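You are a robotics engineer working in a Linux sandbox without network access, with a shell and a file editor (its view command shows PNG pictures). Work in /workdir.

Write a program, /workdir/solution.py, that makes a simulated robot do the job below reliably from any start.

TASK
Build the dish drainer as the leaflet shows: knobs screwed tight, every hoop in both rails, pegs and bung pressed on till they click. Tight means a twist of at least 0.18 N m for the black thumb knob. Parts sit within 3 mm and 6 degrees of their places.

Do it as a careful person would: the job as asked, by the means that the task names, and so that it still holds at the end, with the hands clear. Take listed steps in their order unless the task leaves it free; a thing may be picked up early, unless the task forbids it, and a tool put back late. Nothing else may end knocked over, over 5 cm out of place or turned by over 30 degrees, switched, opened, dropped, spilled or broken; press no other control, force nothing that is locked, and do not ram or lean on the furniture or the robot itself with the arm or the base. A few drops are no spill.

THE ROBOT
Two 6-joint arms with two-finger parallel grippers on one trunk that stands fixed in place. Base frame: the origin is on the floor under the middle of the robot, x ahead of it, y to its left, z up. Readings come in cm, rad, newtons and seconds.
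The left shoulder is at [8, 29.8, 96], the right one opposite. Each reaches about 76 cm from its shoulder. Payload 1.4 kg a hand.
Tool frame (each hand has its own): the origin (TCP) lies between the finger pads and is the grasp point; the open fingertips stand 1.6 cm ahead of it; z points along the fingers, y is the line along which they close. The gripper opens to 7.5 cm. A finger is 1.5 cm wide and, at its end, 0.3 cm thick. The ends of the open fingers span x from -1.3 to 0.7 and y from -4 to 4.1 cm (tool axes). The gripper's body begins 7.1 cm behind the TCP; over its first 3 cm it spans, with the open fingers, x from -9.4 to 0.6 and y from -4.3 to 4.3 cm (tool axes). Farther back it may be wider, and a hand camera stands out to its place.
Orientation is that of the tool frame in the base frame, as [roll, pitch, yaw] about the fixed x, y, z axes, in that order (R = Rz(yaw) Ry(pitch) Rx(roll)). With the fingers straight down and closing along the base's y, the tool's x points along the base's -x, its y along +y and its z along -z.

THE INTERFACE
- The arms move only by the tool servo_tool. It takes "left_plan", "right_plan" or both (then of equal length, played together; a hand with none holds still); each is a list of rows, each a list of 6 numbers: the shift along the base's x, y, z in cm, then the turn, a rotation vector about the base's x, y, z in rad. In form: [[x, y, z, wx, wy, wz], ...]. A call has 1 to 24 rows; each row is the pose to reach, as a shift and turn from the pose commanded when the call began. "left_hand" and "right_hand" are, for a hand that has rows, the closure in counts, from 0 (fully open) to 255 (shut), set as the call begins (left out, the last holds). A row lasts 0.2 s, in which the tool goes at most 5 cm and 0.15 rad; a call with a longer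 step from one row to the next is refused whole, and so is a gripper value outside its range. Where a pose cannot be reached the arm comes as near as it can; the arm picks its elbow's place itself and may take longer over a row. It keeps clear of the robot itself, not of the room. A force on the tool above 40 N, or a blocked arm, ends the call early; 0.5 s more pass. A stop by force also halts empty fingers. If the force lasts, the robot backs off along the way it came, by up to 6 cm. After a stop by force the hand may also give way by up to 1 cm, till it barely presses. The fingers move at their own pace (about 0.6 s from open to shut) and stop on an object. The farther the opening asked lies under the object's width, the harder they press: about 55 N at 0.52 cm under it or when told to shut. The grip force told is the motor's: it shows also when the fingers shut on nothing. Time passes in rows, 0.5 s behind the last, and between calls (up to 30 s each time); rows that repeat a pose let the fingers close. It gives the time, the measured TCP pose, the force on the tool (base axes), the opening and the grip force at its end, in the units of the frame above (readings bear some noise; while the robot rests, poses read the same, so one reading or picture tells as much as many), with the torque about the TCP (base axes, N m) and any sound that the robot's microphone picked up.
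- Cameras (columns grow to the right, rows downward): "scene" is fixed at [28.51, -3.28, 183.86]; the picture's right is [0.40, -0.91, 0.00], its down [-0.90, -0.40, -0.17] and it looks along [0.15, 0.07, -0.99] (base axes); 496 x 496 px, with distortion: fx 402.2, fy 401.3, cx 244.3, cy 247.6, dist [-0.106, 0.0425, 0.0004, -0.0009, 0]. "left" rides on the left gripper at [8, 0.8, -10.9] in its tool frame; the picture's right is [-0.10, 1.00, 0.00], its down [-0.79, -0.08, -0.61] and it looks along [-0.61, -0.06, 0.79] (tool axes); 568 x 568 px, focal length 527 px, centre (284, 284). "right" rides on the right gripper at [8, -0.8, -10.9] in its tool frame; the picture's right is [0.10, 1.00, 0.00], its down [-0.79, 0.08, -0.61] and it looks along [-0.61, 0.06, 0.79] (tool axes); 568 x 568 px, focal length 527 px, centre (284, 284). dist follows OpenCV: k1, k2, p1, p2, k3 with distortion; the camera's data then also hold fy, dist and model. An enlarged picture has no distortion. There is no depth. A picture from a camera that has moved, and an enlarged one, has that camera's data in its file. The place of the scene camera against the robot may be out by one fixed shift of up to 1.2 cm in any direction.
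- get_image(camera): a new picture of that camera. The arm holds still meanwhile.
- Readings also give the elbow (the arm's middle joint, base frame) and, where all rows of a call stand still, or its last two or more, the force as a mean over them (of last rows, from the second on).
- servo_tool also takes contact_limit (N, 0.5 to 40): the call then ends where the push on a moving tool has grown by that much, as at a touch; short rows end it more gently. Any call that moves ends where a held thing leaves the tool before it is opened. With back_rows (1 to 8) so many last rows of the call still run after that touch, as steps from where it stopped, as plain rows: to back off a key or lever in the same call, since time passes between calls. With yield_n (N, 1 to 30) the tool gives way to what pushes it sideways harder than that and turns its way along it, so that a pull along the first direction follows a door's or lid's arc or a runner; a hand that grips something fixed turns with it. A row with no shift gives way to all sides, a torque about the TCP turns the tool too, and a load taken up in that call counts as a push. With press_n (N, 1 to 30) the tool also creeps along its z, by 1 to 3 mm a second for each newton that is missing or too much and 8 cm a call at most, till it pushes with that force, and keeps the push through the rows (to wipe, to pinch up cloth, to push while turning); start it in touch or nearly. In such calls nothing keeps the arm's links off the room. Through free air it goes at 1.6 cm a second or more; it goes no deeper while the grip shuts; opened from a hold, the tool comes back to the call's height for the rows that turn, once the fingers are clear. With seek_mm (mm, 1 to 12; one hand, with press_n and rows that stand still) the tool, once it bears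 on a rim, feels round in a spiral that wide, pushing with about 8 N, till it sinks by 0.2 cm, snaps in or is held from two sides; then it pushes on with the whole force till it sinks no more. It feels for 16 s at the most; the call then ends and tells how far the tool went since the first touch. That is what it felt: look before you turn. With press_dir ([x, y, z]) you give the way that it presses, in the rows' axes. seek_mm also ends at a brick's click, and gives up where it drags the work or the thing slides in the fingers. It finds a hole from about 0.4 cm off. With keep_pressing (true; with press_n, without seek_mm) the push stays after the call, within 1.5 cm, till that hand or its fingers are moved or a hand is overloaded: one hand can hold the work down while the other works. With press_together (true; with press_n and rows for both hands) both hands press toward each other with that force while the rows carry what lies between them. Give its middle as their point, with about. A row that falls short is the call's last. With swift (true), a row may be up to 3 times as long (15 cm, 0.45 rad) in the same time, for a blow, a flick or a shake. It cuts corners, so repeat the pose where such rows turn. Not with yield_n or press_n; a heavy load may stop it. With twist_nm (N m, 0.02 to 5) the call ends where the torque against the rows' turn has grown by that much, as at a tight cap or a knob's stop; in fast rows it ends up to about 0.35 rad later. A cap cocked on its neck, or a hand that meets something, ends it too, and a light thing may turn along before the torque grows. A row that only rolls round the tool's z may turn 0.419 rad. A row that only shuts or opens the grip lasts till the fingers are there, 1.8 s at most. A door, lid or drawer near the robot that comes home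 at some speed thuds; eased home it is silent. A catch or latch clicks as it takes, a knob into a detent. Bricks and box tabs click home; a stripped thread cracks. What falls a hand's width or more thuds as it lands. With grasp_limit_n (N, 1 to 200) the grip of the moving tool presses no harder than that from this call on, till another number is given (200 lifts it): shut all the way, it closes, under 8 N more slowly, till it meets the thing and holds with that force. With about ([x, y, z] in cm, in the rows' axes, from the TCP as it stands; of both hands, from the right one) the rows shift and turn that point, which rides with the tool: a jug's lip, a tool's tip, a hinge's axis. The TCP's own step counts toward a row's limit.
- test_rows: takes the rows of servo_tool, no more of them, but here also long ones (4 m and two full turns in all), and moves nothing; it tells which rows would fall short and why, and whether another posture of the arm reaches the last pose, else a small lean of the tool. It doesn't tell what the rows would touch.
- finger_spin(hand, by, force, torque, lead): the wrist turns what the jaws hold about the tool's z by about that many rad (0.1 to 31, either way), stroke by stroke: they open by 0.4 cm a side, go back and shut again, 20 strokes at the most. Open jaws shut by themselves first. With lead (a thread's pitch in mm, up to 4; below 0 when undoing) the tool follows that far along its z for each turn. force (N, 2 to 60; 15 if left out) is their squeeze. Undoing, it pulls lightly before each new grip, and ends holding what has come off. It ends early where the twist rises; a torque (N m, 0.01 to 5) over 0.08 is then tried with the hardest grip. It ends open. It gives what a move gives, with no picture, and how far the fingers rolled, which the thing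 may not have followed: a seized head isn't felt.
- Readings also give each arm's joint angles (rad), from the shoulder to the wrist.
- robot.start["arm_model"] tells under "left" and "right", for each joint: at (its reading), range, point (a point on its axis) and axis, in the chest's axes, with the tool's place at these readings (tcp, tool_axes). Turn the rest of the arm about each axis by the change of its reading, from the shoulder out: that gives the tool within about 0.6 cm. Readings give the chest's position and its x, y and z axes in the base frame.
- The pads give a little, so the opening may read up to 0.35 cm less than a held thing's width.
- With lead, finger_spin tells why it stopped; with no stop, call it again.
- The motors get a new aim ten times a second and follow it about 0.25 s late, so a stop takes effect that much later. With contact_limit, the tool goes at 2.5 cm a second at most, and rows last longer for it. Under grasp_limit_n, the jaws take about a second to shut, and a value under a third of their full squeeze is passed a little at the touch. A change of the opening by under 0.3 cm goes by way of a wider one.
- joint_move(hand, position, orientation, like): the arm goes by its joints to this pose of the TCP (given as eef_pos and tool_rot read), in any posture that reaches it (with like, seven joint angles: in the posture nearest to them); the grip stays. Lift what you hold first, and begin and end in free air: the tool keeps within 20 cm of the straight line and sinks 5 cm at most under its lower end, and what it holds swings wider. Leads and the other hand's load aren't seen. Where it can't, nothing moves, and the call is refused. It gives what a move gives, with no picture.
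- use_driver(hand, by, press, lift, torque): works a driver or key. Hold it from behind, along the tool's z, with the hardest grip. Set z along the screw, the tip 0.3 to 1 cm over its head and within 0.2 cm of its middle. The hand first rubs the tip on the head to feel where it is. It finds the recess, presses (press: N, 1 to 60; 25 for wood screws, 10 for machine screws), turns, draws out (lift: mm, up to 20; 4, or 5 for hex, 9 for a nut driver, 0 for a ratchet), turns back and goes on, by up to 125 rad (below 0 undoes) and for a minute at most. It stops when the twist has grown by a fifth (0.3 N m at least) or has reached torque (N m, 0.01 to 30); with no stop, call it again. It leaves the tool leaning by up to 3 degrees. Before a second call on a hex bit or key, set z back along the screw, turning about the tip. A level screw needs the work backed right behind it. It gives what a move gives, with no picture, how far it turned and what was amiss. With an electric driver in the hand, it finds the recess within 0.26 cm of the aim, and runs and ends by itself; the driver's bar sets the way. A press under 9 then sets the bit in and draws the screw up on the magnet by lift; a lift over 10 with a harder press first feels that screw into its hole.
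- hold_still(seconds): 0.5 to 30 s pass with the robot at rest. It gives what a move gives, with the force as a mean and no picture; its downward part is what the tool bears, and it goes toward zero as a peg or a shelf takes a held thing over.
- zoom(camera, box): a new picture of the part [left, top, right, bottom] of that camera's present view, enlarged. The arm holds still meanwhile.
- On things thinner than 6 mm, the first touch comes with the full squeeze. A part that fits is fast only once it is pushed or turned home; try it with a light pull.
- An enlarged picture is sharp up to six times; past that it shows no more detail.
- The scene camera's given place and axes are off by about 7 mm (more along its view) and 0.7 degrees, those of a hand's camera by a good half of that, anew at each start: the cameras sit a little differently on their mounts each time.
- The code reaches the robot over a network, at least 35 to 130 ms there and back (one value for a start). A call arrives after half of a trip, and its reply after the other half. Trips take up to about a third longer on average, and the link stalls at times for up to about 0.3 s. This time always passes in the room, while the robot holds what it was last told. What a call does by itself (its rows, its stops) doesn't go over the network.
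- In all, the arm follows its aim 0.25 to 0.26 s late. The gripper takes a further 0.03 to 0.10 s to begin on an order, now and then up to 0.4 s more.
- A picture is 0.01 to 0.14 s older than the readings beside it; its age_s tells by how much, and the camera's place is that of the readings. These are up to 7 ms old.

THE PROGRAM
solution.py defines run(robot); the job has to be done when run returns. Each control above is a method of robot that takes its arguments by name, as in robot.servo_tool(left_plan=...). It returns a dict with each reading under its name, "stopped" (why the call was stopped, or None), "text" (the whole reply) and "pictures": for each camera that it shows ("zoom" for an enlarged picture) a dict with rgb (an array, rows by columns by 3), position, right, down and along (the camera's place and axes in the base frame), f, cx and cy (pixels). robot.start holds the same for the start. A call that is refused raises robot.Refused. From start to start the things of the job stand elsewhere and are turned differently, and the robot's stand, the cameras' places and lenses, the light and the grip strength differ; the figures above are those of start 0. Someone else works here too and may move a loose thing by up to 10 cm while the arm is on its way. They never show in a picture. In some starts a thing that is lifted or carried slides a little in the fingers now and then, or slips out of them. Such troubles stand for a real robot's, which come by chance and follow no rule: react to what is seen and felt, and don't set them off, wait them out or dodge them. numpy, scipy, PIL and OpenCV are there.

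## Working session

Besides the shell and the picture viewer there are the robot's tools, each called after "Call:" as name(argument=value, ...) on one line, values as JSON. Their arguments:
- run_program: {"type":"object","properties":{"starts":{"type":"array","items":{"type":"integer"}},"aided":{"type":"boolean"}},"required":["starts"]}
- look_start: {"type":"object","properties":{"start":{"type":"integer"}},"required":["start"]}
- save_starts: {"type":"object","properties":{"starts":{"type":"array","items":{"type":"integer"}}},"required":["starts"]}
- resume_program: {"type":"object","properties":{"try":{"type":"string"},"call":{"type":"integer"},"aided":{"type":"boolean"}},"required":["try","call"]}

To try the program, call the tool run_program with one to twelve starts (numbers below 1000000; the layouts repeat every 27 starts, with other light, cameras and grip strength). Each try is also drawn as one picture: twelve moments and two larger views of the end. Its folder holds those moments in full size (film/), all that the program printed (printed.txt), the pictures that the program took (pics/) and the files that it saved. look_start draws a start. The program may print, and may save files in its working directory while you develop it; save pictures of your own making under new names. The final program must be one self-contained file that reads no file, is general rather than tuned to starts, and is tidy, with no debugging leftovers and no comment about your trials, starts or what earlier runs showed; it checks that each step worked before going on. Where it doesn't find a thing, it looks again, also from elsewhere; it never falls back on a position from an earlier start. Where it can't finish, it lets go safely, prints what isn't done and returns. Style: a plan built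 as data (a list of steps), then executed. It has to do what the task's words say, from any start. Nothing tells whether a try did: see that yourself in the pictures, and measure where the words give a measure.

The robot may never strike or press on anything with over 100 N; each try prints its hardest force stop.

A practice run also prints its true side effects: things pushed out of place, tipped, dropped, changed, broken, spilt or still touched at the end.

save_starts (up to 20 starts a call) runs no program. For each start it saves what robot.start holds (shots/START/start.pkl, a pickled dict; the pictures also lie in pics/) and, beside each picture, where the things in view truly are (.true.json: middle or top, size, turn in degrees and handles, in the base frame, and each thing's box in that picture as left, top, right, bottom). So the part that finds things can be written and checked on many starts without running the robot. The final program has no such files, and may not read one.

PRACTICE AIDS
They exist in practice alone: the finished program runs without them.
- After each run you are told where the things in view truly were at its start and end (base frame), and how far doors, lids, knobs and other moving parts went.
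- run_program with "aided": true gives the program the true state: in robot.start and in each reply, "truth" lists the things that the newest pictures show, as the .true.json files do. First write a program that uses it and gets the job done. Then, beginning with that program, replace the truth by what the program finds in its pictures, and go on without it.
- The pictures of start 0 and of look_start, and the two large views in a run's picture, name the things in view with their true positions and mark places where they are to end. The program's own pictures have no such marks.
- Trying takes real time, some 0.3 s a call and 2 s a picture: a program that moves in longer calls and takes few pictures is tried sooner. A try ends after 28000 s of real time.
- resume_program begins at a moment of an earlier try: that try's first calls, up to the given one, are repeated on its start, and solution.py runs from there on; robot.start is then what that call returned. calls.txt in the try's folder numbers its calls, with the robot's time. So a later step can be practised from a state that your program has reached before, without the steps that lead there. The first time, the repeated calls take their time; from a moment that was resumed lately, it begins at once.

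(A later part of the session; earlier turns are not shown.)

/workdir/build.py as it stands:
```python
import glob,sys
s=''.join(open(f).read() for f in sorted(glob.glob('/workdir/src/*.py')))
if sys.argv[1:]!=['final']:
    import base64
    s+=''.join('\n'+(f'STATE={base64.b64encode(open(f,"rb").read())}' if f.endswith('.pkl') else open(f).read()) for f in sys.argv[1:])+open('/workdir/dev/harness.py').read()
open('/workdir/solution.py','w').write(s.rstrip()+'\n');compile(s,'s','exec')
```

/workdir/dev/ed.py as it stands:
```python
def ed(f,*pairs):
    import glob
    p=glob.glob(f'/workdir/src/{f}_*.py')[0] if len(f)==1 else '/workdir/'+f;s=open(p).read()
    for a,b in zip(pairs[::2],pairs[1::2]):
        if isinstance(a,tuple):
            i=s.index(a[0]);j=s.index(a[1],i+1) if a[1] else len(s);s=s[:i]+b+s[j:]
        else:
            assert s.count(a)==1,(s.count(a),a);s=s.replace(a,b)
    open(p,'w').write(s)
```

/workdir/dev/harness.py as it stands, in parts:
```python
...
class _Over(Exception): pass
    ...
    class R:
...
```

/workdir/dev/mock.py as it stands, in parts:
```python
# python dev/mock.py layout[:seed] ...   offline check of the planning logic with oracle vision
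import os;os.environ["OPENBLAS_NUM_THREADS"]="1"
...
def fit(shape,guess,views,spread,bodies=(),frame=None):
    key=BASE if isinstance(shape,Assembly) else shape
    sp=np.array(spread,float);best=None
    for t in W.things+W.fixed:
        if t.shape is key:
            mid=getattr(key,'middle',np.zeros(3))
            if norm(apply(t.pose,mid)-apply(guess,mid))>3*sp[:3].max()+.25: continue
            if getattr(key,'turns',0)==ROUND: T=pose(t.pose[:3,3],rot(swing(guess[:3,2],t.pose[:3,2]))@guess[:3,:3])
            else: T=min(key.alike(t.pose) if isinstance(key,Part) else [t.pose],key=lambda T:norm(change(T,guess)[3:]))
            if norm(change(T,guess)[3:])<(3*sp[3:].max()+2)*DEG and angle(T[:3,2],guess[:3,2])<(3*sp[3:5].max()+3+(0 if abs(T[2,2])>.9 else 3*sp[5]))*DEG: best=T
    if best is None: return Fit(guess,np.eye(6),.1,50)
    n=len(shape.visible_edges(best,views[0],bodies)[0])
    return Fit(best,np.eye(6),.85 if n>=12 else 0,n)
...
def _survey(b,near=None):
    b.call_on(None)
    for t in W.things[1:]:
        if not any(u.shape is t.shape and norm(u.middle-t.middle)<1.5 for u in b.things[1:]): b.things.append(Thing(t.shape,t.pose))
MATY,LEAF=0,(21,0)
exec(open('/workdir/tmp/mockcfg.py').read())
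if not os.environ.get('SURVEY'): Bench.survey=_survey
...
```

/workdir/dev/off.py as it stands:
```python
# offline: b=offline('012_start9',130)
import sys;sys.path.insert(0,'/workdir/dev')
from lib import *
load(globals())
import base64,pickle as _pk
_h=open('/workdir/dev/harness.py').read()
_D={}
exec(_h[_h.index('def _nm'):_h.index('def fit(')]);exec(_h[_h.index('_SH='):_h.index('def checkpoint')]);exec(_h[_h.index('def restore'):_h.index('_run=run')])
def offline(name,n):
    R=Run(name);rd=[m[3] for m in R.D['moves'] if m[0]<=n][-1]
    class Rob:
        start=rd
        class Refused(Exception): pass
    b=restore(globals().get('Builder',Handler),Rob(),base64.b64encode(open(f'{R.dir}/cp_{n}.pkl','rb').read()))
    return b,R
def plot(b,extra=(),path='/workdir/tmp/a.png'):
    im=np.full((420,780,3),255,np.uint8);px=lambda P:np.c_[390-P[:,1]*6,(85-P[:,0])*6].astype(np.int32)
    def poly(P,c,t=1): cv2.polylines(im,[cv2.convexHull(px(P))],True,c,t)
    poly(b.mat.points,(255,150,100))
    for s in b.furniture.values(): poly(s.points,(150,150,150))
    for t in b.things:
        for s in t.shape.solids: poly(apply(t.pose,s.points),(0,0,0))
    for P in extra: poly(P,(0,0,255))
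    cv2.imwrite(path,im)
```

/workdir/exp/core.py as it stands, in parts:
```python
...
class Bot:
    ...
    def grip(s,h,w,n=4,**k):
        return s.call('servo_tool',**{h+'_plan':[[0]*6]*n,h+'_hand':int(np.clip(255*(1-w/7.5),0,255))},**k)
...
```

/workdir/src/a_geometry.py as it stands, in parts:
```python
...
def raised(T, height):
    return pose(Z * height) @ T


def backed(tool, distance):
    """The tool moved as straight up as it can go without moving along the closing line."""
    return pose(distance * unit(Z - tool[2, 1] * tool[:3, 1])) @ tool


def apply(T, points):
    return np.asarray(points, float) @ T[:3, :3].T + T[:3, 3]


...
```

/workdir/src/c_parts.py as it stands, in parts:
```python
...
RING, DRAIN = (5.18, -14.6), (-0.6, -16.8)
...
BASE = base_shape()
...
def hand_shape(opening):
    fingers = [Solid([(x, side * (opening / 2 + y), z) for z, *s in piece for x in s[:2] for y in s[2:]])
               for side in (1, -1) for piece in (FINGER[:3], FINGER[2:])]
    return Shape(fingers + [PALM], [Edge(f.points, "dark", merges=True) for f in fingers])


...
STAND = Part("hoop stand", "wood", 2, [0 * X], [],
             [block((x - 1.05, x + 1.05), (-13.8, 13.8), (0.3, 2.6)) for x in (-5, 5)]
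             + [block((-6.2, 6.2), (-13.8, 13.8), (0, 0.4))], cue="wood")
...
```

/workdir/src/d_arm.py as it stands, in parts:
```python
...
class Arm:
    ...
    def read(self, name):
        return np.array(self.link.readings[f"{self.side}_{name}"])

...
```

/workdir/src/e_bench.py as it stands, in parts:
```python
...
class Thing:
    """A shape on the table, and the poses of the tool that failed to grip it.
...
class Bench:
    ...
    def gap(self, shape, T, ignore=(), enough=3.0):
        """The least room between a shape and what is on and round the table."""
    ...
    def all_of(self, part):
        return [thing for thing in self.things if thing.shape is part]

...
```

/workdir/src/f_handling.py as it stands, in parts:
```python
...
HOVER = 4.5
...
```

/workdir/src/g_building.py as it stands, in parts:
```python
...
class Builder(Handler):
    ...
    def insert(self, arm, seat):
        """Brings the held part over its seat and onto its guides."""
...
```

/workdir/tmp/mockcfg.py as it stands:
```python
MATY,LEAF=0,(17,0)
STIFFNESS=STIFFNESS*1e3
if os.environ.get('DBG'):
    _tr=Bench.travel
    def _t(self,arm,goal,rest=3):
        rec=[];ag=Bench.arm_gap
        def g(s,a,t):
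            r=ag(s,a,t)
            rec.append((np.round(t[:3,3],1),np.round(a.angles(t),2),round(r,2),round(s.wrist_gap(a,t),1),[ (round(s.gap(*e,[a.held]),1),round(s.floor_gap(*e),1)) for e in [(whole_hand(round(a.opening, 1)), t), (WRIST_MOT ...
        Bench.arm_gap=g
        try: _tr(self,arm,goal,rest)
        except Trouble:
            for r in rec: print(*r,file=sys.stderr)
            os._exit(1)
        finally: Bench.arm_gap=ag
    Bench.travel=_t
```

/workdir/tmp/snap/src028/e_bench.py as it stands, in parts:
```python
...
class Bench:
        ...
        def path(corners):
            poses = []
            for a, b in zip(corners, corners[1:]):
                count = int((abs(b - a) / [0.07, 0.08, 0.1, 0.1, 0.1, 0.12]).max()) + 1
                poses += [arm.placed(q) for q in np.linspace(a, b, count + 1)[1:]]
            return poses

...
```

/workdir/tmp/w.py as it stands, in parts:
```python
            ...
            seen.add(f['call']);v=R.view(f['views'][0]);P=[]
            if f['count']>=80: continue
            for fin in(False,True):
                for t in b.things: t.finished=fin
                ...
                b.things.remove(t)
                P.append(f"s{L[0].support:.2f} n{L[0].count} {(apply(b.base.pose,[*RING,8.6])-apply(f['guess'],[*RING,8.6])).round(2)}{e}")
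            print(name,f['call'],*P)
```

```bash
cd /workdir && python - <<'E'
import sys;sys.path.insert(0,'dev')
from ed import ed
ed('dev/mock.py','''b.things.append(Thing(t.shape,t.pose))
''','''b.things.append(Thing(t.shape,t.pose))
    b.stand=b.all_of(STAND)[0]
''')
s=open('dev/mock.py').read().replace("key=BASE if isinstance(shape,Assembly) else shape","key=shape.members[0][0] if isinstance(shape,Assembly) else shape");open('dev/mock.py','w').write(s)
ed('tmp/w.py','''{(apply(b.base.pose,[*RING,8.6])-apply(f['guess'],[*RING,8.6])).round(2)}''','''{(t.middle-apply(b.base.pose,[*RING,8.6])-tr).round(2)}''',
'''            if f['count']>=80: continue
''','''            T={x['name']:np.array(x['centre']) for c,p,t in R.D['truth'] if c==f['call'] for x in t}
            if 'cutlery divider' not in T: continue
            tr=T['cutlery divider']-T['cutlery cup']-4*Z
            if tr[2]<3: continue
''')
E
python tmp/w.py
```

```text
033_start108 1019 s0.73 n109 [-0.03 -0.02  0.02] s0.71 n234 [-0.02 -0.03  0.01]
033_start108 1021 s0.82 n81 [ 0.02 -0.05 -0.03] s0.82 n81 [ 0.02 -0.05 -0.03]
033_start109 1054 s0.99 n15 [ 0.15 -0.36 -0.03] s0.84 n42 [ 0.13 -0.07 -0.05]
033_start109 1056 s0.82 n20 [ 0.08 -0.33  0.08] s0.67 n77 [ 0.11 -0.02  0.  ]
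033_start57 1144 s0.00 n6 [-0.08 -0.06  0.1 ] s0.81 n21 [0.05 0.07 0.13]
033_start57 1146 s0.98 n15 [-0.09 -0.03  0.2 ] s0.66 n49 [ 0.06  0.04 -0.01]
033_start70 1277 s0.00 n9 [-0.04 -0.12 -0.12] s0.79 n30 [ 0.13  0.1  -0.05]
033_start70 1279 s0.97 n16 [ 0.04 -0.03 -0.09] s0.74 n54 [ 0.05  0.02 -0.1 ]
033_start89 915 s0.96 n16 [-0.02 -0.26  0.01] s0.79 n52 [ 0.   -0.03 -0.02]
033_start89 917 s0.94 n18 [ 0.06 -0.26 -0.05] s0.79 n64 [ 0.08 -0.04 -0.04]
033_start91 994 s0.78 n68 [ 0.1   0.06 -0.05] s0.70 n183 [ 0.09  0.07 -0.05]
033_start91 996 s0.77 n72 [ 0.05 -0.01 -0.06] s0.66 n233 [ 0.05 -0.01 -0.07]
033_start92 929 s0.76 n74 [ 0.02 -0.08 -0.09] s0.60 n200 [ 0.04  0.04 -0.08]
033_start92 931 s0.67 n95 [ 0.07 -0.02 -0.06] s0.58 n243 [ 0.07  0.05 -0.06]
033_start94 947 s0.61 n85 [ 0.11  0.18 -0.14] s0.58 n213 [ 0.05  0.02 -0.11]
033_start94 949 s0.77 n73 [ 0.11 -0.12 -0.12] s0.61 n224 [ 0.09  0.02 -0.11]
033_start96 951 s0.99 n13 [-0.08 -0.41  0.1 ] s0.77 n45 [-0.04 -0.08  0.02]
033_start96 953 s0.93 n14 [-0.06 -0.37 -0.02] s0.75 n61 [-0.01 -0.05 -0.05]
```

```bash
cd /workdir && timeout 570 python dev/mock.py 0 2 3 5 7 10 11 13 16 8 2>&1 | cut -c1-200
```

```text
0 sim 1193 cpu 60 puts 8 hits [] base [39. 13.] rows [16, 16, 30, 30] The dish drainer is built.
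2 sim 1382 cpu 68 puts 12 hits [] base [42.9 -5.6] rows [30, 30, 30, 30] The dish drainer is built.
3 sim 1445 cpu 76 puts 13 hits [] base [40. -3.] rows [30, 30, 30, 30] The dish drainer is built.
5 sim 1454 cpu 73 puts 13 hits [] base [38.  0.] rows [23, 24, 29, 30] The dish drainer is built.
7 sim 1226 cpu 54 puts 8 hits [] base [40.4 -5. ] rows [30, 30, 29, 30] The dish drainer is built.
10 sim 1368 cpu 68 puts 11 hits [293] base [37. 10.] rows [21, 20, 30, 30] The dish drainer is built.
11 sim 1259 cpu 72 puts 8 hits [] base [37.  1.] rows [30, 31, 30, 30] The dish drainer is built.
13 sim 1446 cpu 86 puts 14 hits [] base [39.1 -1.8] rows [30, 30, 30, 30] The dish drainer is built.
16 sim 1297 cpu 66 puts 9 hits [] base [43.1 -5. ] rows [30, 30, 29, 30] The dish drainer is built.
8 sim 1231 cpu 66 puts 7 hits [] base [39.1  1. ] rows [30, 30, 29, 30] The dish drainer is built.
```

```bash
cd /workdir && grep -v "fit#" tmp/mock/10_0/log.txt | awk '{n=substr($1,2)+0; if(n>=280&&n<=300)print}' | tr -s ' ' | cut -c1-170; timeout 500 python dev/mock.py 1 4 6 9 12 14 15 2>&1 | cut -c1-200
```

```text
[281 p73 582s] INSPECT knob@[42. 4. 79.52] T0 v73
[281 p73 582s] -> [-0. 0. 0. 0. 0. 0.]
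[281 p73 582s] ===== mount knob 4
[281 p73 582s] EXAMINE knob@[ 48.1 -20.4 74.7] T0
[286 p74 593s] GRASP knob@[ 48.1 -20.4 74.7] T0 move(right c=8.3 g=2.75 z0=[ 0.14 0.36 -0.92] to [37. 6. 75.32] x1=[-0.89 0.24 -0.38])
[293 p76 609s] MOCK HIT right -0.09 [ 47.93 -20.85 77.55]
[294 p76 611s] PUT_DOWN right [37. 6. 75.32]
[298 p77 621s] LET_GO right
[300 p77 625s] EXAMINE knob@[37. 6. 75.17] T0
1 sim 1219 cpu 60 puts 8 hits [] base [39. 13.] rows [16, 16, 30, 30] The dish drainer is built.
4 sim 1368 cpu 76 puts 11 hits [] base [39.2 -2.8] rows [30, 30, 30, 30] The dish drainer is built.
6 sim 1244 cpu 54 puts 8 hits [] base [41. -7.] rows [29, 30, 30, 30] The dish drainer is built.
9 sim 1311 cpu 74 puts 10 hits [] base [38.9 -2.7] rows [30, 30, 30, 30] The dish drainer is built.
12 sim 1364 cpu 68 puts 11 hits [] base [35.2  4.5] rows [30, 31, 30, 30] The dish drainer is built.
14 sim 1249 cpu 57 puts 9 hits [] base [40.7 -4.7] rows [25, 30, 29, 30] The dish drainer is built.
15 sim 1270 cpu 62 puts 9 hits [] base [37. 10.] rows [21, 20, 30, 30] The dish drainer is built.
```

```bash
cd /workdir && python - <<'E'
import sys;sys.path.insert(0,'dev')
from ed import ed
ed('f','''                gap = min(self.gap(hand, backed(tool, h), ignore) for h in (0, 1.5, 3, HOVER))
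''','''                gap = min(*(self.gap(hand, backed(tool, h), ignore) for h in (0, 1.5, 3, HOVER)),
                          *(self.gap(hand_shape(grip.width), raised(tool, h), [thing]) for h in (0, 2)))
''')
E
timeout 570 python dev/mock.py 10 0 2 3 5 7 11 13 16 8 2>&1 | cut -c1-200
```

```text
0 sim 1193 cpu 65 puts 8 hits [] base [39. 13.] rows [16, 17, 30, 30] The dish drainer is built.
10 sim 1367 cpu 72 puts 11 hits [] base [37. 10.] rows [21, 21, 29, 30] The dish drainer is built.
2 sim 1383 cpu 73 puts 12 hits [] base [42.9 -5.6] rows [30, 30, 30, 30] The dish drainer is built.
3 sim 1442 cpu 79 puts 13 hits [] base [40. -3.] rows [30, 30, 30, 30] The dish drainer is built.
7 sim 1224 cpu 59 puts 8 hits [] base [40.4 -5. ] rows [30, 30, 30, 30] The dish drainer is built.
5 sim 1455 cpu 79 puts 13 hits [] base [38.  0.] rows [23, 24, 30, 30] The dish drainer is built.
11 sim 1259 cpu 77 puts 8 hits [] base [37.  1.] rows [30, 31, 30, 31] The dish drainer is built.
13 sim 1451 cpu 93 puts 14 hits [] base [39.1 -1.8] rows [30, 30, 29, 31] The dish drainer is built.
16 sim 1298 cpu 69 puts 9 hits [] base [43.1 -5. ] rows [30, 30, 30, 30] The dish drainer is built.
8 sim 1287 cpu 74 puts 9 hits [] base [39.1  1. ] rows [30, 31, 30, 30] The dish drainer is built.
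```

```bash
cd /workdir && python build.py && cp -r src tmp/snap/src034; df -h /workdir | tail -1
```

```text
/dev/vda        252G  6.6G   75G   9% /
```

Call:
run_program(starts=[56,86,88,89,111,112,114,117,120,122,123,124], aided=true)

```text
start 56: the program ran to its end; ended at 850 s after 320 calls; force stops 0; side effects: none; picture: runs/034_start56/film.png
truly, at the start (base frame, cm): drainer base middle [60.9, 3.4, 76.5], turned -90.0 degrees; beech rail middle [37.4, 12.8, 75.7], turned -96.0 degrees; beech rail middle [46.4, 8.4, 75.7], turned -90.0 degrees; wire hoop middle [43.7, 34.4, 80.2], turned -90.0 degrees; wire hoop middle [48.3, 34.4, 80.2], turned -90.0 degrees; wire hoop middle [52.9, 34.4, 80.2], turned -90.0 degrees; wire hoop middle [57.5, 34.4, 80.2], turned -90.0 degrees; wire hoop middle [62.1, 34.4, 80.2], turned -90.0 degrees; wire hoop middle [66.7, 34.4, 80.2], turned -90.0 degrees; cutlery cup middle [74.4, -25.9, 78.5], turned -151.0 degrees; cutlery divider middle [61.3, -28.5, 79.6], turned 41.0 degrees; black thumb knob middle [48.0, -15.6, 75.6], turned -17.0 degrees; black thumb knob middle [43.2, -18.2, 75.6], turned 16.0 degrees; black thumb knob middle [37.6, -11.5, 75.6], turned -84.0 degrees; black thumb knob middle [54.9, -19.8, 75.6], turned -169.0 degrees; glass peg middle [38.5, -31.6, 79.4], turned -57.0 degrees
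truly, at the end (base frame, cm): drainer base middle [60.9, 3.4, 76.5], turned -90.0 degrees; beech rail middle [37.4, 12.8, 75.7], turned -96.0 degrees; beech rail middle [46.4, 8.4, 75.7], turned -90.0 degrees; wire hoop middle [43.7, 34.4, 80.2], turned -90.0 degrees; wire hoop middle [48.3, 34.4, 80.2], turned -90.0 degrees; wire hoop middle [52.9, 34.4, 80.2], turned -90.0 degrees; wire hoop middle [57.5, 34.4, 80.2], turned -90.0 degrees; wire hoop middle [62.1, 34.4, 80.2], turned -90.0 degrees; wire hoop middle [66.7, 34.4, 80.2], turned -90.0 degrees; cutlery cup middle [74.4, -25.9, 78.5], turned -151.0 degrees; cutlery divider middle [61.3, -28.5, 79.6], turned 41.0 degrees; black thumb knob middle [48.0, -15.6, 75.6], turned -17.0 degrees; black thumb knob middle [40.6, -40.3, 74.9], turned -8.0 degrees; black thumb knob middle [46.7, -40.3, 74.9], turned -142.0 degrees; black thumb knob middle [54.9, -19.8, 75.6], turned -169.0 degrees; glass peg middle [38.5, -31.6, 79.4], turned -57.0 degrees
bring the base within reach: the rail has moved
bring the base within reach: the fingers missed the rail
bring the base within reach: the rail has moved
bring the base within reach: the rail has moved
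bring the base within reach: the rail has moved
Not done: bring the base within reach, mount rail 1, mount rail 2, mount knob 1, mount knob 2, mount knob 3, mount knob 4, mount bung 1, mount hoop 1, mount hoop 2, mount hoop 3, mount hoop 4, mount hoop 5, mount hoop 6, mount cup 1, mount divider 1, mount peg 1, mount peg 2, mount peg 3
calls 320 pics 101 sim 849.9 real 1097 cpu 206

start 86: the program ran to its end; ended at 2198 s after 1100 calls; force stops 0; side effects: none; picture: runs/034_start86/film.png
truly, at the start (base frame, cm): drainer base middle [52.0, 1.0, 76.5], turned -90.0 degrees; beech rail middle [31.1, 10.8, 75.7], turned 95.0 degrees; beech rail middle [37.5, 6.0, 75.7], turned -90.0 degrees; wire hoop middle [34.8, 32.0, 80.2], turned -90.0 degrees; wire hoop middle [39.4, 32.0, 80.2], turned -90.0 degrees; wire hoop middle [44.0, 32.0, 80.2], turned -90.0 degrees; wire hoop middle [48.6, 32.0, 80.2], turned -90.0 degrees; wire hoop middle [53.2, 32.0, 80.2], turned -90.0 degrees; wire hoop middle [57.8, 32.0, 80.2], turned -90.0 degrees; cutlery cup middle [58.8, -24.3, 78.7], turned 151.0 degrees; cutlery divider middle [56.7, -38.6, 79.6], turned -3.0 degrees; black thumb knob middle [33.8, -10.4, 75.6], turned -73.0 degrees; black thumb knob middle [54.6, -32.5, 75.6], turned -16.0 degrees; black thumb knob middle [72.3, -26.8, 74.9], turned 46.0 degrees; black thumb knob middle [25.9, -31.1, 74.9], turned 100.0 degrees; glass peg middle [29.4, -20.3, 79.4], turned 140.0 degrees
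truly, at the end (base frame, cm): drainer base middle [39.9, -1.9, 76.5], turned -94.0 degrees; beech rail middle [45.3, 3.2, 76.3], turned 86.0 degrees; beech rail middle [35.3, 4.0, 76.3], turned -94.0 degrees; wire hoop middle [39.7, -3.8, 80.4], turned 176.0 degrees; wire hoop middle [40.0, -0.8, 80.4], turned 176.0 degrees; wire hoop middle [40.2, 2.2, 80.4], turned 176.0 degrees; wire hoop middle [40.4, 5.1, 80.4], turned 176.0 degrees; wire hoop middle [40.6, 8.2, 80.4], turned 176.0 degrees; wire hoop middle [40.8, 11.2, 80.4], turned 176.0 degrees; cutlery cup middle [44.0, -16.9, 79.3], turned 165.0 degrees; cutlery divider middle [43.9, -16.9, 80.6], turned -4.0 degrees; black thumb knob middle [36.1, 15.4, 78.2], turned 6.0 degrees; black thumb knob middle [44.5, -8.3, 78.2], turned 132.0 degrees; black thumb knob middle [34.5, -7.5, 78.2], turned -12.0 degrees; black thumb knob middle [46.1, 14.7, 78.2], turned -127.0 degrees; glass peg middle [39.1, -12.7, 80.0], turned 154.0 degrees
The dish drainer is built.
calls 1100 pics 276 sim 2198.3 real 3009 cpu 223

start 88: the program ran to its end; ended at 2221 s after 1078 calls; force stops 0; side effects: none; picture: runs/034_start88/film.png
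truly, at the start (base frame, cm): drainer base middle [54.4, 5.0, 76.5], turned -89.0 degrees; beech rail middle [31.5, 11.0, 75.7], turned -90.0 degrees; beech rail middle [37.5, 11.0, 75.7], turned -90.0 degrees; wire hoop middle [34.8, 37.0, 80.2], turned -90.0 degrees; wire hoop middle [39.4, 37.0, 80.2], turned -90.0 degrees; wire hoop middle [44.0, 37.0, 80.2], turned -90.0 degrees; wire hoop middle [48.6, 37.0, 80.2], turned -90.0 degrees; wire hoop middle [53.2, 37.0, 80.2], turned -90.0 degrees; wire hoop middle [57.8, 37.0, 80.2], turned -90.0 degrees; cutlery cup middle [65.4, -28.3, 78.5], turned -180.0 degrees; cutlery divider middle [44.4, -32.5, 79.6], turned 126.0 degrees; black thumb knob middle [26.5, 10.9, 74.9], turned -53.0 degrees; black thumb knob middle [31.0, -39.8, 74.9], turned -158.0 degrees; black thumb knob middle [39.0, -21.5, 75.6], turned -16.0 degrees; black thumb knob middle [26.0, -22.8, 74.9], turned -48.0 degrees; glass peg middle [37.3, -40.2, 78.7], turned -64.0 degrees
truly, at the end (base frame, cm): drainer base middle [43.3, -2.2, 76.5], turned -91.0 degrees; beech rail middle [38.4, 3.4, 76.3], turned -91.0 degrees; beech rail middle [48.4, 3.2, 76.3], turned -91.0 degrees; wire hoop middle [43.3, -4.1, 80.4], turned 179.0 degrees; wire hoop middle [43.3, -1.2, 80.4], turned 180.0 degrees; wire hoop middle [43.4, 2.0, 80.4], turned 179.0 degrees; wire hoop middle [43.4, 4.9, 80.4], turned 179.0 degrees; wire hoop middle [43.5, 7.9, 80.4], turned 179.0 degrees; wire hoop middle [43.5, 10.8, 80.4], turned 180.0 degrees; cutlery cup middle [48.2, -17.0, 79.3], turned 164.0 degrees; cutlery divider middle [48.1, -17.0, 80.6], turned 89.0 degrees; black thumb knob middle [48.6, 14.7, 78.2], turned 79.0 degrees; black thumb knob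 middle [38.2, -8.2, 78.2], turned -139.0 degrees; black thumb knob middle [48.2, -8.3, 78.2], turned 74.0 degrees; black thumb knob middle [38.6, 14.8, 78.2], turned -63.0 degrees; glass peg middle [43.1, -13.0, 80.0], turned -7.0 degrees
The dish drainer is built.
calls 1078 pics 265 sim 2220.5 real 3067 cpu 246

start 89: the program ran to its end; ended at 2197 s after 1108 calls; force stops 1, the hardest at 40 N; side effects: none; picture: runs/034_start89/film.png
truly, at the start (base frame, cm): drainer base middle [57.1, 3.0, 76.5], turned -89.0 degrees; beech rail middle [36.5, 7.7, 75.7], turned -89.0 degrees; beech rail middle [42.5, 7.8, 75.7], turned -89.0 degrees; wire hoop middle [39.5, 33.8, 80.2], turned -89.0 degrees; wire hoop middle [44.1, 33.8, 80.2], turned -89.0 degrees; wire hoop middle [48.7, 33.9, 80.2], turned -89.0 degrees; wire hoop middle [53.3, 34.0, 80.2], turned -89.0 degrees; wire hoop middle [57.9, 34.0, 80.2], turned -89.0 degrees; wire hoop middle [62.5, 34.1, 80.2], turned -89.0 degrees; cutlery cup middle [37.6, -31.0, 78.7], turned -15.0 degrees; cutlery divider middle [54.8, -22.9, 79.6], turned -73.0 degrees; black thumb knob middle [32.3, -24.2, 75.2], turned 105.0 degrees; black thumb knob middle [43.4, -47.0, 74.9], turned 90.0 degrees; black thumb knob middle [31.3, -9.8, 74.9], turned -12.0 degrees; black thumb knob middle [56.6, -30.5, 75.6], turned 30.0 degrees; glass peg middle [36.0, -14.2, 79.4], turned 13.0 degrees
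truly, at the end (base frame, cm): drainer base middle [39.7, 0.7, 76.5], turned -91.0 degrees; beech rail middle [44.8, 6.1, 76.3], turned -91.0 degrees; beech rail middle [34.8, 6.3, 76.3], turned -91.0 degrees; wire hoop middle [39.7, -1.2, 80.4], turned 179.0 degrees; wire hoop middle [39.7, 1.8, 80.4], turned 179.0 degrees; wire hoop middle [39.7, 4.8, 80.4], turned 179.0 degrees; wire hoop middle [39.8, 7.7, 80.4], turned 180.0 degrees; wire hoop middle [39.9, 10.8, 80.4], turned 179.0 degrees; wire hoop middle [40.0, 13.4, 80.4], turned 179.0 degrees; cutlery cup middle [44.6, -14.1, 79.3], turned 12.0 degrees; cutlery divider middle [44.5, -14.1, 80.6], turned -91.0 degrees; black thumb knob middle [45.0, 17.6, 78.2], turned 151.0 degrees; black thumb knob middle [44.6, -5.4, 78.2], turned -154.0 degrees; black thumb knob middle [35.0, 17.8, 78.2], turned 64.0 degrees; black thumb knob middle [34.6, -5.2, 78.2], turned -91.0 degrees; glass peg middle [39.5, -10.1, 80.0], turned 35.0 degrees
mount knob 1: the right arm was stopped: stopped in row 1 (right hand): the force on the tool passed its limit at 40 N (the readings are from after the stop); the commanded pose is now the measured one
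The dish drainer is built.
calls 1108 pics 279 sim 2196.9 real 3043 cpu 232

start 111: the program ran to its end; ended at 2558 s after 1322 calls; force stops 0; side effects: none; picture: runs/034_start111/film.png
truly, at the start (base frame, cm): drainer base middle [57.0, 11.0, 76.5], turned -90.0 degrees; beech rail middle [31.0, 17.0, 75.0], turned -91.0 degrees; beech rail middle [42.5, 16.0, 75.7], turned -90.0 degrees; wire hoop middle [39.8, 42.0, 80.2], turned -90.0 degrees; wire hoop middle [44.4, 42.0, 80.2], turned -90.0 degrees; wire hoop middle [49.0, 42.0, 80.2], turned -90.0 degrees; wire hoop middle [53.6, 42.0, 80.2], turned -90.0 degrees; wire hoop middle [58.2, 42.0, 80.2], turned -90.0 degrees; wire hoop middle [62.8, 42.0, 80.2], turned -90.0 degrees; cutlery cup middle [42.1, -2.9, 78.7], turned -2.0 degrees; cutlery divider middle [38.4, -15.3, 79.6], turned 21.0 degrees; black thumb knob middle [60.4, -27.0, 75.6], turned -96.0 degrees; black thumb knob middle [38.8, -36.4, 74.9], turned -125.0 degrees; black thumb knob middle [70.0, -16.7, 75.2], turned 129.0 degrees; black thumb knob middle [30.9, -8.4, 75.3], turned -89.0 degrees; glass peg middle [46.5, -36.4, 75.1], turned 0.0 degrees
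truly, at the end (base frame, cm): drainer base middle [40.9, 13.2, 76.5], turned -90.0 degrees; beech rail middle [45.9, 18.6, 76.3], turned -91.0 degrees; beech rail middle [35.9, 18.7, 76.3], turned -90.0 degrees; wire hoop middle [40.8, 11.1, 80.4], turned 180.0 degrees; wire hoop middle [40.9, 14.2, 80.4], turned -180.0 degrees; wire hoop middle [40.9, 17.3, 80.4], turned 179.0 degrees; wire hoop middle [41.0, 20.3, 80.4], turned 180.0 degrees; wire hoop middle [41.0, 23.4, 80.4], turned 179.0 degrees; wire hoop middle [41.0, 26.3, 80.4], turned 179.0 degrees; cutlery cup middle [45.9, -1.5, 79.3], turned -13.0 degrees; cutlery divider middle [45.8, -1.6, 80.6], turned -1.0 degrees; black thumb knob middle [45.8, 7.1, 78.2], turned 34.0 degrees; black thumb knob middle [36.0, 30.2, 78.2], turned -142.0 degrees; black thumb knob middle [35.8, 7.2, 78.2], turned 82.0 degrees; black thumb knob middle [46.0, 30.1, 78.2], turned 18.0 degrees; glass peg middle [35.0, -3.3, 80.0], turned 41.0 degrees
find the parts: a cup is not to be found
The dish drainer is built.
calls 1322 pics 338 sim 2558.2 real 3469 cpu 282

start 112: the program ran to its end; ended at 2323 s after 1090 calls; force stops 0; side effects: none; picture: runs/034_start112/film.png
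truly, at the start (base frame, cm): drainer base middle [52.2, 6.1, 76.5], turned -90.0 degrees; beech rail middle [28.9, 15.3, 75.7], turned -79.0 degrees; beech rail middle [37.7, 11.2, 75.7], turned -90.0 degrees; wire hoop middle [35.2, 37.2, 80.2], turned -90.0 degrees; wire hoop middle [39.8, 37.2, 80.2], turned -90.0 degrees; wire hoop middle [44.4, 37.2, 80.2], turned -90.0 degrees; wire hoop middle [49.0, 37.2, 80.2], turned -90.0 degrees; wire hoop middle [53.6, 37.1, 80.2], turned -90.0 degrees; wire hoop middle [58.2, 37.1, 80.2], turned -90.0 degrees; cutlery cup middle [63.9, -21.9, 78.7], turned -98.0 degrees; cutlery divider middle [53.8, -19.1, 79.6], turned 138.0 degrees; black thumb knob middle [34.6, -8.1, 75.6], turned -124.0 degrees; black thumb knob middle [25.6, -21.6, 75.3], turned 84.0 degrees; black thumb knob middle [28.8, -26.9, 75.6], turned -152.0 degrees; black thumb knob middle [28.1, -32.5, 75.6], turned -44.0 degrees; glass peg middle [47.5, -44.0, 78.7], turned 148.0 degrees
truly, at the end (base frame, cm): drainer base middle [37.8, 4.2, 76.5], turned -94.0 degrees; beech rail middle [33.2, 10.1, 76.3], turned -94.0 degrees; beech rail middle [43.1, 9.3, 76.3], turned -94.0 degrees; wire hoop middle [37.6, 2.3, 80.4], turned 176.0 degrees; wire hoop middle [37.8, 5.3, 80.4], turned 176.0 degrees; wire hoop middle [38.0, 8.3, 80.4], turned 176.0 degrees; wire hoop middle [38.3, 11.3, 80.4], turned 176.0 degrees; wire hoop middle [38.5, 14.1, 80.4], turned 176.0 degrees; wire hoop middle [38.7, 17.1, 80.4], turned 175.0 degrees; cutlery cup middle [41.8, -10.8, 79.3], turned -90.0 degrees; cutlery divider middle [41.8, -10.9, 80.6], turned 175.0 degrees; black thumb knob middle [42.3, -2.2, 78.2], turned -155.0 degrees; black thumb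 knob middle [32.3, -1.4, 78.2], turned -112.0 degrees; black thumb knob middle [44.0, 20.8, 78.2], turned 30.0 degrees; black thumb knob middle [34.0, 21.5, 78.2], turned 101.0 degrees; glass peg middle [30.8, -11.9, 80.0], turned 156.0 degrees
mount rail 2: the rail cannot be gripped where it lies
mount rail 2: the rail has moved
The dish drainer is built.
calls 1090 pics 283 sim 2323.0 real 3149 cpu 272

start 114: the program ran to its end; ended at 2176 s after 1085 calls; force stops 0; side effects: none; picture: runs/034_start114/film.png
truly, at the start (base frame, cm): drainer base middle [52.0, -4.0, 76.5], turned -90.0 degrees; beech rail middle [27.3, 7.8, 75.6], turned 84.0 degrees; beech rail middle [37.5, 1.0, 75.7], turned -90.0 degrees; wire hoop middle [34.8, 27.0, 80.2], turned -90.0 degrees; wire hoop middle [39.4, 27.0, 80.2], turned -90.0 degrees; wire hoop middle [44.0, 27.0, 80.2], turned -90.0 degrees; wire hoop middle [48.6, 27.0, 80.2], turned -90.0 degrees; wire hoop middle [53.2, 27.0, 80.2], turned -90.0 degrees; wire hoop middle [57.8, 27.0, 80.2], turned -90.0 degrees; cutlery cup middle [55.4, -53.2, 78.0], turned 51.0 degrees; cutlery divider middle [29.9, -13.8, 79.6], turned -61.0 degrees; black thumb knob middle [39.4, -40.1, 75.6], turned -90.0 degrees; black thumb knob middle [61.0, -38.4, 75.6], turned -158.0 degrees; black thumb knob middle [33.9, -36.4, 75.6], turned -44.0 degrees; black thumb knob middle [25.9, -22.5, 74.9], turned 33.0 degrees; glass peg middle [55.6, -38.9, 79.4], turned -8.0 degrees
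truly, at the end (base frame, cm): drainer base middle [42.0, -3.9, 76.5], turned -83.0 degrees; beech rail middle [36.5, 0.9, 76.3], turned 96.0 degrees; beech rail middle [46.4, 2.1, 76.3], turned -83.0 degrees; wire hoop middle [42.2, -5.9, 80.4], turned -173.0 degrees; wire hoop middle [41.9, -2.9, 80.4], turned -173.0 degrees; wire hoop middle [41.5, 0.1, 80.4], turned -173.0 degrees; wire hoop middle [41.3, 3.1, 80.4], turned -173.0 degrees; wire hoop middle [40.9, 6.1, 80.4], turned -174.0 degrees; wire hoop middle [40.5, 9.0, 80.4], turned -174.0 degrees; cutlery cup middle [48.9, -17.9, 79.3], turned 90.0 degrees; cutlery divider middle [48.8, -18.0, 80.6], turned -84.0 degrees; black thumb knob middle [47.7, -9.3, 78.2], turned 64.0 degrees; black thumb knob middle [37.8, -10.5, 78.2], turned -22.0 degrees; black thumb knob middle [35.1, 12.4, 78.2], turned -1.0 degrees; black thumb knob middle [45.1, 13.5, 78.2], turned -57.0 degrees; glass peg middle [37.5, -15.3, 80.0], turned 30.0 degrees
The dish drainer is built.
calls 1085 pics 262 sim 2176.4 real 3016 cpu 229

start 117: the program ran to its end; ended at 2329 s after 1115 calls; force stops 1, the hardest at 40 N; side effects: none; picture: runs/034_start117/film.png
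truly, at the start (base frame, cm): drainer base middle [51.9, 4.3, 76.5], turned -90.0 degrees; beech rail middle [31.4, 9.3, 75.7], turned -90.0 degrees; beech rail middle [37.4, 9.3, 75.7], turned -90.0 degrees; wire hoop middle [34.8, 35.3, 80.2], turned -90.0 degrees; wire hoop middle [39.4, 35.3, 80.2], turned -90.0 degrees; wire hoop middle [44.0, 35.3, 80.2], turned -90.0 degrees; wire hoop middle [48.6, 35.3, 80.2], turned -90.0 degrees; wire hoop middle [53.2, 35.3, 80.2], turned -90.0 degrees; wire hoop middle [57.8, 35.3, 80.2], turned -90.0 degrees; cutlery cup middle [42.2, -28.4, 78.7], turned -179.0 degrees; cutlery divider middle [56.3, -33.9, 79.6], turned -48.0 degrees; black thumb knob middle [27.1, -41.4, 74.9], turned 160.0 degrees; black thumb knob middle [28.8, -17.3, 75.6], turned -133.0 degrees; black thumb knob middle [38.9, -20.8, 75.6], turned 5.0 degrees; glass peg middle [33.9, -11.0, 79.4], turned 144.0 degrees; glass peg middle [63.3, -28.6, 79.4], turned -106.0 degrees
truly, at the end (base frame, cm): drainer base middle [40.1, 2.3, 76.5], turned -94.0 degrees; beech rail middle [35.5, 8.2, 76.3], turned -94.0 degrees; beech rail middle [45.5, 7.4, 76.3], turned -95.0 degrees; wire hoop middle [39.9, 0.4, 80.4], turned 176.0 degrees; wire hoop middle [40.1, 3.4, 80.4], turned 176.0 degrees; wire hoop middle [40.4, 6.4, 80.4], turned 176.0 degrees; wire hoop middle [40.6, 9.4, 80.4], turned 176.0 degrees; wire hoop middle [40.8, 12.0, 80.4], turned 176.0 degrees; wire hoop middle [41.1, 15.2, 80.4], turned 175.0 degrees; cutlery cup middle [44.0, -12.7, 79.3], turned -139.0 degrees; cutlery divider middle [43.9, -12.8, 80.6], turned -5.0 degrees; black thumb knob middle [44.6, -4.1, 78.2], turned -134.0 degrees; black thumb knob middle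 [34.6, -3.3, 78.2], turned -41.0 degrees; black thumb knob middle [36.4, 19.6, 78.2], turned -36.0 degrees; black thumb knob middle [46.4, 18.8, 78.2], turned 26.0 degrees; glass peg middle [39.2, -8.5, 80.0], turned 87.0 degrees
mount peg 3: the right arm was stopped: stopped in row 4 (right hand): the force on the tool passed its limit at 40 N (the readings are from after the stop); the commanded pose is now the measured one
The dish drainer is built.
calls 1115 pics 272 sim 2329.1 real 3099 cpu 234

start 120: the program ran to its end; ended at 2164 s after 1016 calls; force stops 0; side effects: none; picture: runs/034_start120/film.png
truly, at the start (base frame, cm): drainer base middle [52.2, 7.5, 76.5], turned -90.0 degrees; beech rail middle [30.2, 17.4, 75.7], turned 100.0 degrees; beech rail middle [37.8, 12.5, 75.7], turned -90.0 degrees; wire hoop middle [35.2, 38.6, 80.2], turned -90.0 degrees; wire hoop middle [39.8, 38.5, 80.2], turned -90.0 degrees; wire hoop middle [44.4, 38.5, 80.2], turned -90.0 degrees; wire hoop middle [49.0, 38.5, 80.2], turned -90.0 degrees; wire hoop middle [53.6, 38.5, 80.2], turned -90.0 degrees; wire hoop middle [58.2, 38.5, 80.2], turned -90.0 degrees; cutlery cup middle [61.8, -29.6, 78.7], turned 13.0 degrees; cutlery divider middle [43.7, -27.7, 79.6], turned 11.0 degrees; black thumb knob middle [51.9, -18.5, 75.6], turned -103.0 degrees; black thumb knob middle [36.1, -25.0, 75.6], turned -38.0 degrees; black thumb knob middle [25.9, -26.4, 74.9], turned -110.0 degrees; black thumb knob middle [43.0, -42.3, 74.9], turned 29.0 degrees; glass peg middle [52.8, -36.0, 78.7], turned -146.0 degrees
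truly, at the end (base frame, cm): drainer base middle [37.6, 3.8, 76.5], turned -96.0 degrees; beech rail middle [43.1, 8.7, 76.3], turned 84.0 degrees; beech rail middle [33.2, 9.8, 76.3], turned -96.0 degrees; wire hoop middle [37.4, 1.8, 80.4], turned 175.0 degrees; wire hoop middle [37.7, 4.9, 80.4], turned 174.0 degrees; wire hoop middle [38.1, 7.8, 80.4], turned 174.0 degrees; wire hoop middle [38.3, 10.8, 80.4], turned 175.0 degrees; wire hoop middle [38.6, 13.9, 80.4], turned 174.0 degrees; wire hoop middle [39.0, 16.8, 80.4], turned 174.0 degrees; cutlery cup middle [41.2, -11.3, 79.3], turned 42.0 degrees; cutlery divider middle [41.1, -11.4, 80.6], turned 84.0 degrees; black thumb knob middle [32.0, -1.7, 78.2], turned -71.0 degrees; black thumb knob middle [34.4, 21.2, 78.2], turned -9.0 degrees; black thumb knob middle [44.3, 20.2, 78.2], turned -108.0 degrees; black thumb knob middle [42.0, -2.7, 78.2], turned 136.0 degrees; glass peg middle [30.7, -6.4, 80.0], turned -98.0 degrees
The dish drainer is built.
calls 1016 pics 256 sim 2163.6 real 3081 cpu 222

start 122: the program ran to its end; ended at 2238 s after 1098 calls; force stops 0; side effects: none; picture: runs/034_start122/film.png
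truly, at the start (base frame, cm): drainer base middle [56.7, -2.7, 76.5], turned -89.0 degrees; beech rail middle [36.1, 1.9, 75.7], turned -89.0 degrees; beech rail middle [42.1, 2.0, 75.7], turned -89.0 degrees; wire hoop middle [38.9, 27.9, 80.2], turned -89.0 degrees; wire hoop middle [43.5, 28.0, 80.2], turned -89.0 degrees; wire hoop middle [48.1, 28.1, 80.2], turned -89.0 degrees; wire hoop middle [52.7, 28.2, 80.2], turned -89.0 degrees; wire hoop middle [57.3, 28.3, 80.2], turned -89.0 degrees; wire hoop middle [61.9, 28.4, 80.2], turned -89.0 degrees; cutlery cup middle [69.2, -36.8, 78.7], turned -7.0 degrees; cutlery divider middle [57.8, -53.4, 78.9], turned -107.0 degrees; black thumb knob middle [45.2, -41.5, 75.6], turned 93.0 degrees; black thumb knob middle [39.2, -25.4, 75.6], turned 39.0 degrees; black thumb knob middle [41.0, -53.4, 74.9], turned 19.0 degrees; black thumb knob middle [31.7, -29.1, 74.9], turned -18.0 degrees; glass peg middle [38.2, -16.7, 79.4], turned 173.0 degrees
truly, at the end (base frame, cm): drainer base middle [42.1, -3.7, 76.5], turned -87.0 degrees; beech rail middle [46.8, 2.0, 76.3], turned -87.0 degrees; beech rail middle [36.8, 1.5, 76.3], turned -87.0 degrees; wire hoop middle [42.2, -5.6, 80.4], turned -177.0 degrees; wire hoop middle [42.0, -2.6, 80.4], turned -177.0 degrees; wire hoop middle [41.9, 0.4, 80.4], turned -177.0 degrees; wire hoop middle [41.8, 3.0, 80.4], turned -177.0 degrees; wire hoop middle [41.5, 6.4, 80.4], turned -177.0 degrees; wire hoop middle [41.5, 9.3, 80.4], turned -177.0 degrees; cutlery cup middle [47.9, -18.1, 79.3], turned 66.0 degrees; cutlery divider middle [47.9, -18.2, 80.6], turned 3.0 degrees; black thumb knob middle [47.4, -9.5, 78.2], turned -104.0 degrees; black thumb knob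 middle [36.2, 13.0, 78.2], turned -4.0 degrees; black thumb knob middle [37.4, -10.0, 78.2], turned 126.0 degrees; black thumb knob middle [46.2, 13.5, 78.2], turned -30.0 degrees; glass peg middle [42.6, -14.5, 80.0], turned -173.0 degrees
The dish drainer is built.
calls 1098 pics 272 sim 2238.3 real 3157 cpu 213

start 123: the program ran to its end; ended at 2088 s after 1051 calls; force stops 0; side effects: none; picture: runs/034_start123/film.png
truly, at the start (base frame, cm): drainer base middle [52.0, 11.0, 76.5], turned -90.0 degrees; beech rail middle [31.5, 16.0, 75.7], turned -90.0 degrees; beech rail middle [37.7, 7.6, 75.7], turned 93.0 degrees; wire hoop middle [34.8, 42.0, 80.2], turned -90.0 degrees; wire hoop middle [39.4, 42.0, 80.2], turned -90.0 degrees; wire hoop middle [44.0, 42.0, 80.2], turned -90.0 degrees; wire hoop middle [48.6, 42.0, 80.2], turned -90.0 degrees; wire hoop middle [53.2, 42.0, 80.2], turned -90.0 degrees; wire hoop middle [57.8, 42.0, 80.2], turned -90.0 degrees; cutlery cup middle [65.7, -17.5, 78.4], turned 96.0 degrees; cutlery divider middle [52.7, -35.1, 78.9], turned -139.0 degrees; black thumb knob middle [28.4, -25.1, 75.6], turned 161.0 degrees; black thumb knob middle [34.0, -14.5, 75.6], turned 173.0 degrees; black thumb knob middle [28.2, -15.3, 75.6], turned 138.0 degrees; glass peg middle [51.2, -20.7, 79.4], turned -98.0 degrees; glass peg middle [47.3, -13.6, 79.4], turned 39.0 degrees
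truly, at the end (base frame, cm): drainer base middle [39.1, 9.6, 76.5], turned -93.0 degrees; beech rail middle [34.4, 15.4, 76.3], turned -93.0 degrees; beech rail middle [44.4, 14.9, 76.3], turned 87.0 degrees; wire hoop middle [39.0, 7.6, 80.4], turned 177.0 degrees; wire hoop middle [39.2, 10.6, 80.4], turned 177.0 degrees; wire hoop middle [39.3, 13.7, 80.4], turned 177.0 degrees; wire hoop middle [39.5, 16.8, 80.4], turned 177.0 degrees; wire hoop middle [39.6, 19.8, 80.4], turned 177.0 degrees; wire hoop middle [39.8, 22.7, 80.4], turned 177.0 degrees; cutlery cup middle [43.5, -5.3, 79.3], turned 108.0 degrees; cutlery divider middle [43.4, -5.4, 80.6], turned -93.0 degrees; black thumb knob middle [43.8, 3.3, 78.2], turned 134.0 degrees; black thumb knob middle [33.8, 3.9, 78.2], turned 178.0 degrees; black thumb knob middle [45.0, 26.3, 78.2], turned 111.0 degrees; glass peg middle [32.4, -6.5, 80.0], turned -80.0 degrees; glass peg middle [38.5, -1.2, 80.0], turned 57.0 degrees
The dish drainer is built.
calls 1051 pics 259 sim 2088.0 real 3073 cpu 239

start 124: the program ran to its end; ended at 2475 s after 1218 calls; force stops 0; side effects: none; picture: runs/034_start124/film.png
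truly, at the start (base frame, cm): drainer base middle [52.1, -1.0, 76.5], turned -90.0 degrees; beech rail middle [31.6, 3.9, 75.7], turned -90.0 degrees; beech rail middle [37.6, 3.9, 75.7], turned -90.0 degrees; wire hoop middle [34.9, 29.9, 80.2], turned -90.0 degrees; wire hoop middle [39.5, 30.0, 80.2], turned -90.0 degrees; wire hoop middle [44.1, 30.0, 80.2], turned -90.0 degrees; wire hoop middle [48.7, 30.0, 80.2], turned -90.0 degrees; wire hoop middle [53.3, 30.0, 80.2], turned -90.0 degrees; wire hoop middle [57.9, 30.0, 80.2], turned -90.0 degrees; cutlery cup middle [49.6, -26.4, 78.7], turned -14.0 degrees; cutlery divider middle [43.7, -47.1, 75.9], turned 28.0 degrees; black thumb knob middle [26.5, -1.4, 74.9], turned 144.0 degrees; black thumb knob middle [29.5, -23.5, 75.6], turned -162.0 degrees; black thumb knob middle [28.8, -17.2, 75.6], turned -171.0 degrees; glass peg middle [33.9, -35.5, 79.4], turned -90.0 degrees; glass peg middle [63.3, -26.9, 79.4], turned 2.0 degrees
truly, at the end (base frame, cm): drainer base middle [43.0, -3.8, 76.5], turned -90.0 degrees; beech rail middle [37.9, 1.7, 76.3], turned -90.0 degrees; beech rail middle [48.0, 1.7, 76.3], turned -90.0 degrees; wire hoop middle [43.0, -5.7, 80.4], turned -179.0 degrees; wire hoop middle [43.0, -2.6, 80.4], turned -180.0 degrees; wire hoop middle [42.9, 0.3, 80.4], turned -179.0 degrees; wire hoop middle [43.0, 3.0, 80.4], turned -180.0 degrees; wire hoop middle [42.9, 6.3, 80.4], turned -179.0 degrees; wire hoop middle [42.9, 9.4, 80.4], turned -180.0 degrees; cutlery cup middle [48.2, -18.4, 79.3], turned -15.0 degrees; cutlery divider middle [48.1, -18.5, 80.6], turned 0.0 degrees; black thumb knob middle [47.9, 13.2, 78.2], turned -83.0 degrees; black thumb knob middle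 [37.9, 13.2, 78.2], turned -136.0 degrees; black thumb knob middle [38.0, -9.8, 78.2], turned 7.0 degrees; black thumb knob middle [48.0, -9.8, 78.2], turned -105.0 degrees; glass peg middle [43.0, -14.6, 80.0], turned -15.0 degrees
The dish drainer is built.
calls 1218 pics 305 sim 2475.2 real 3350 cpu 292
```

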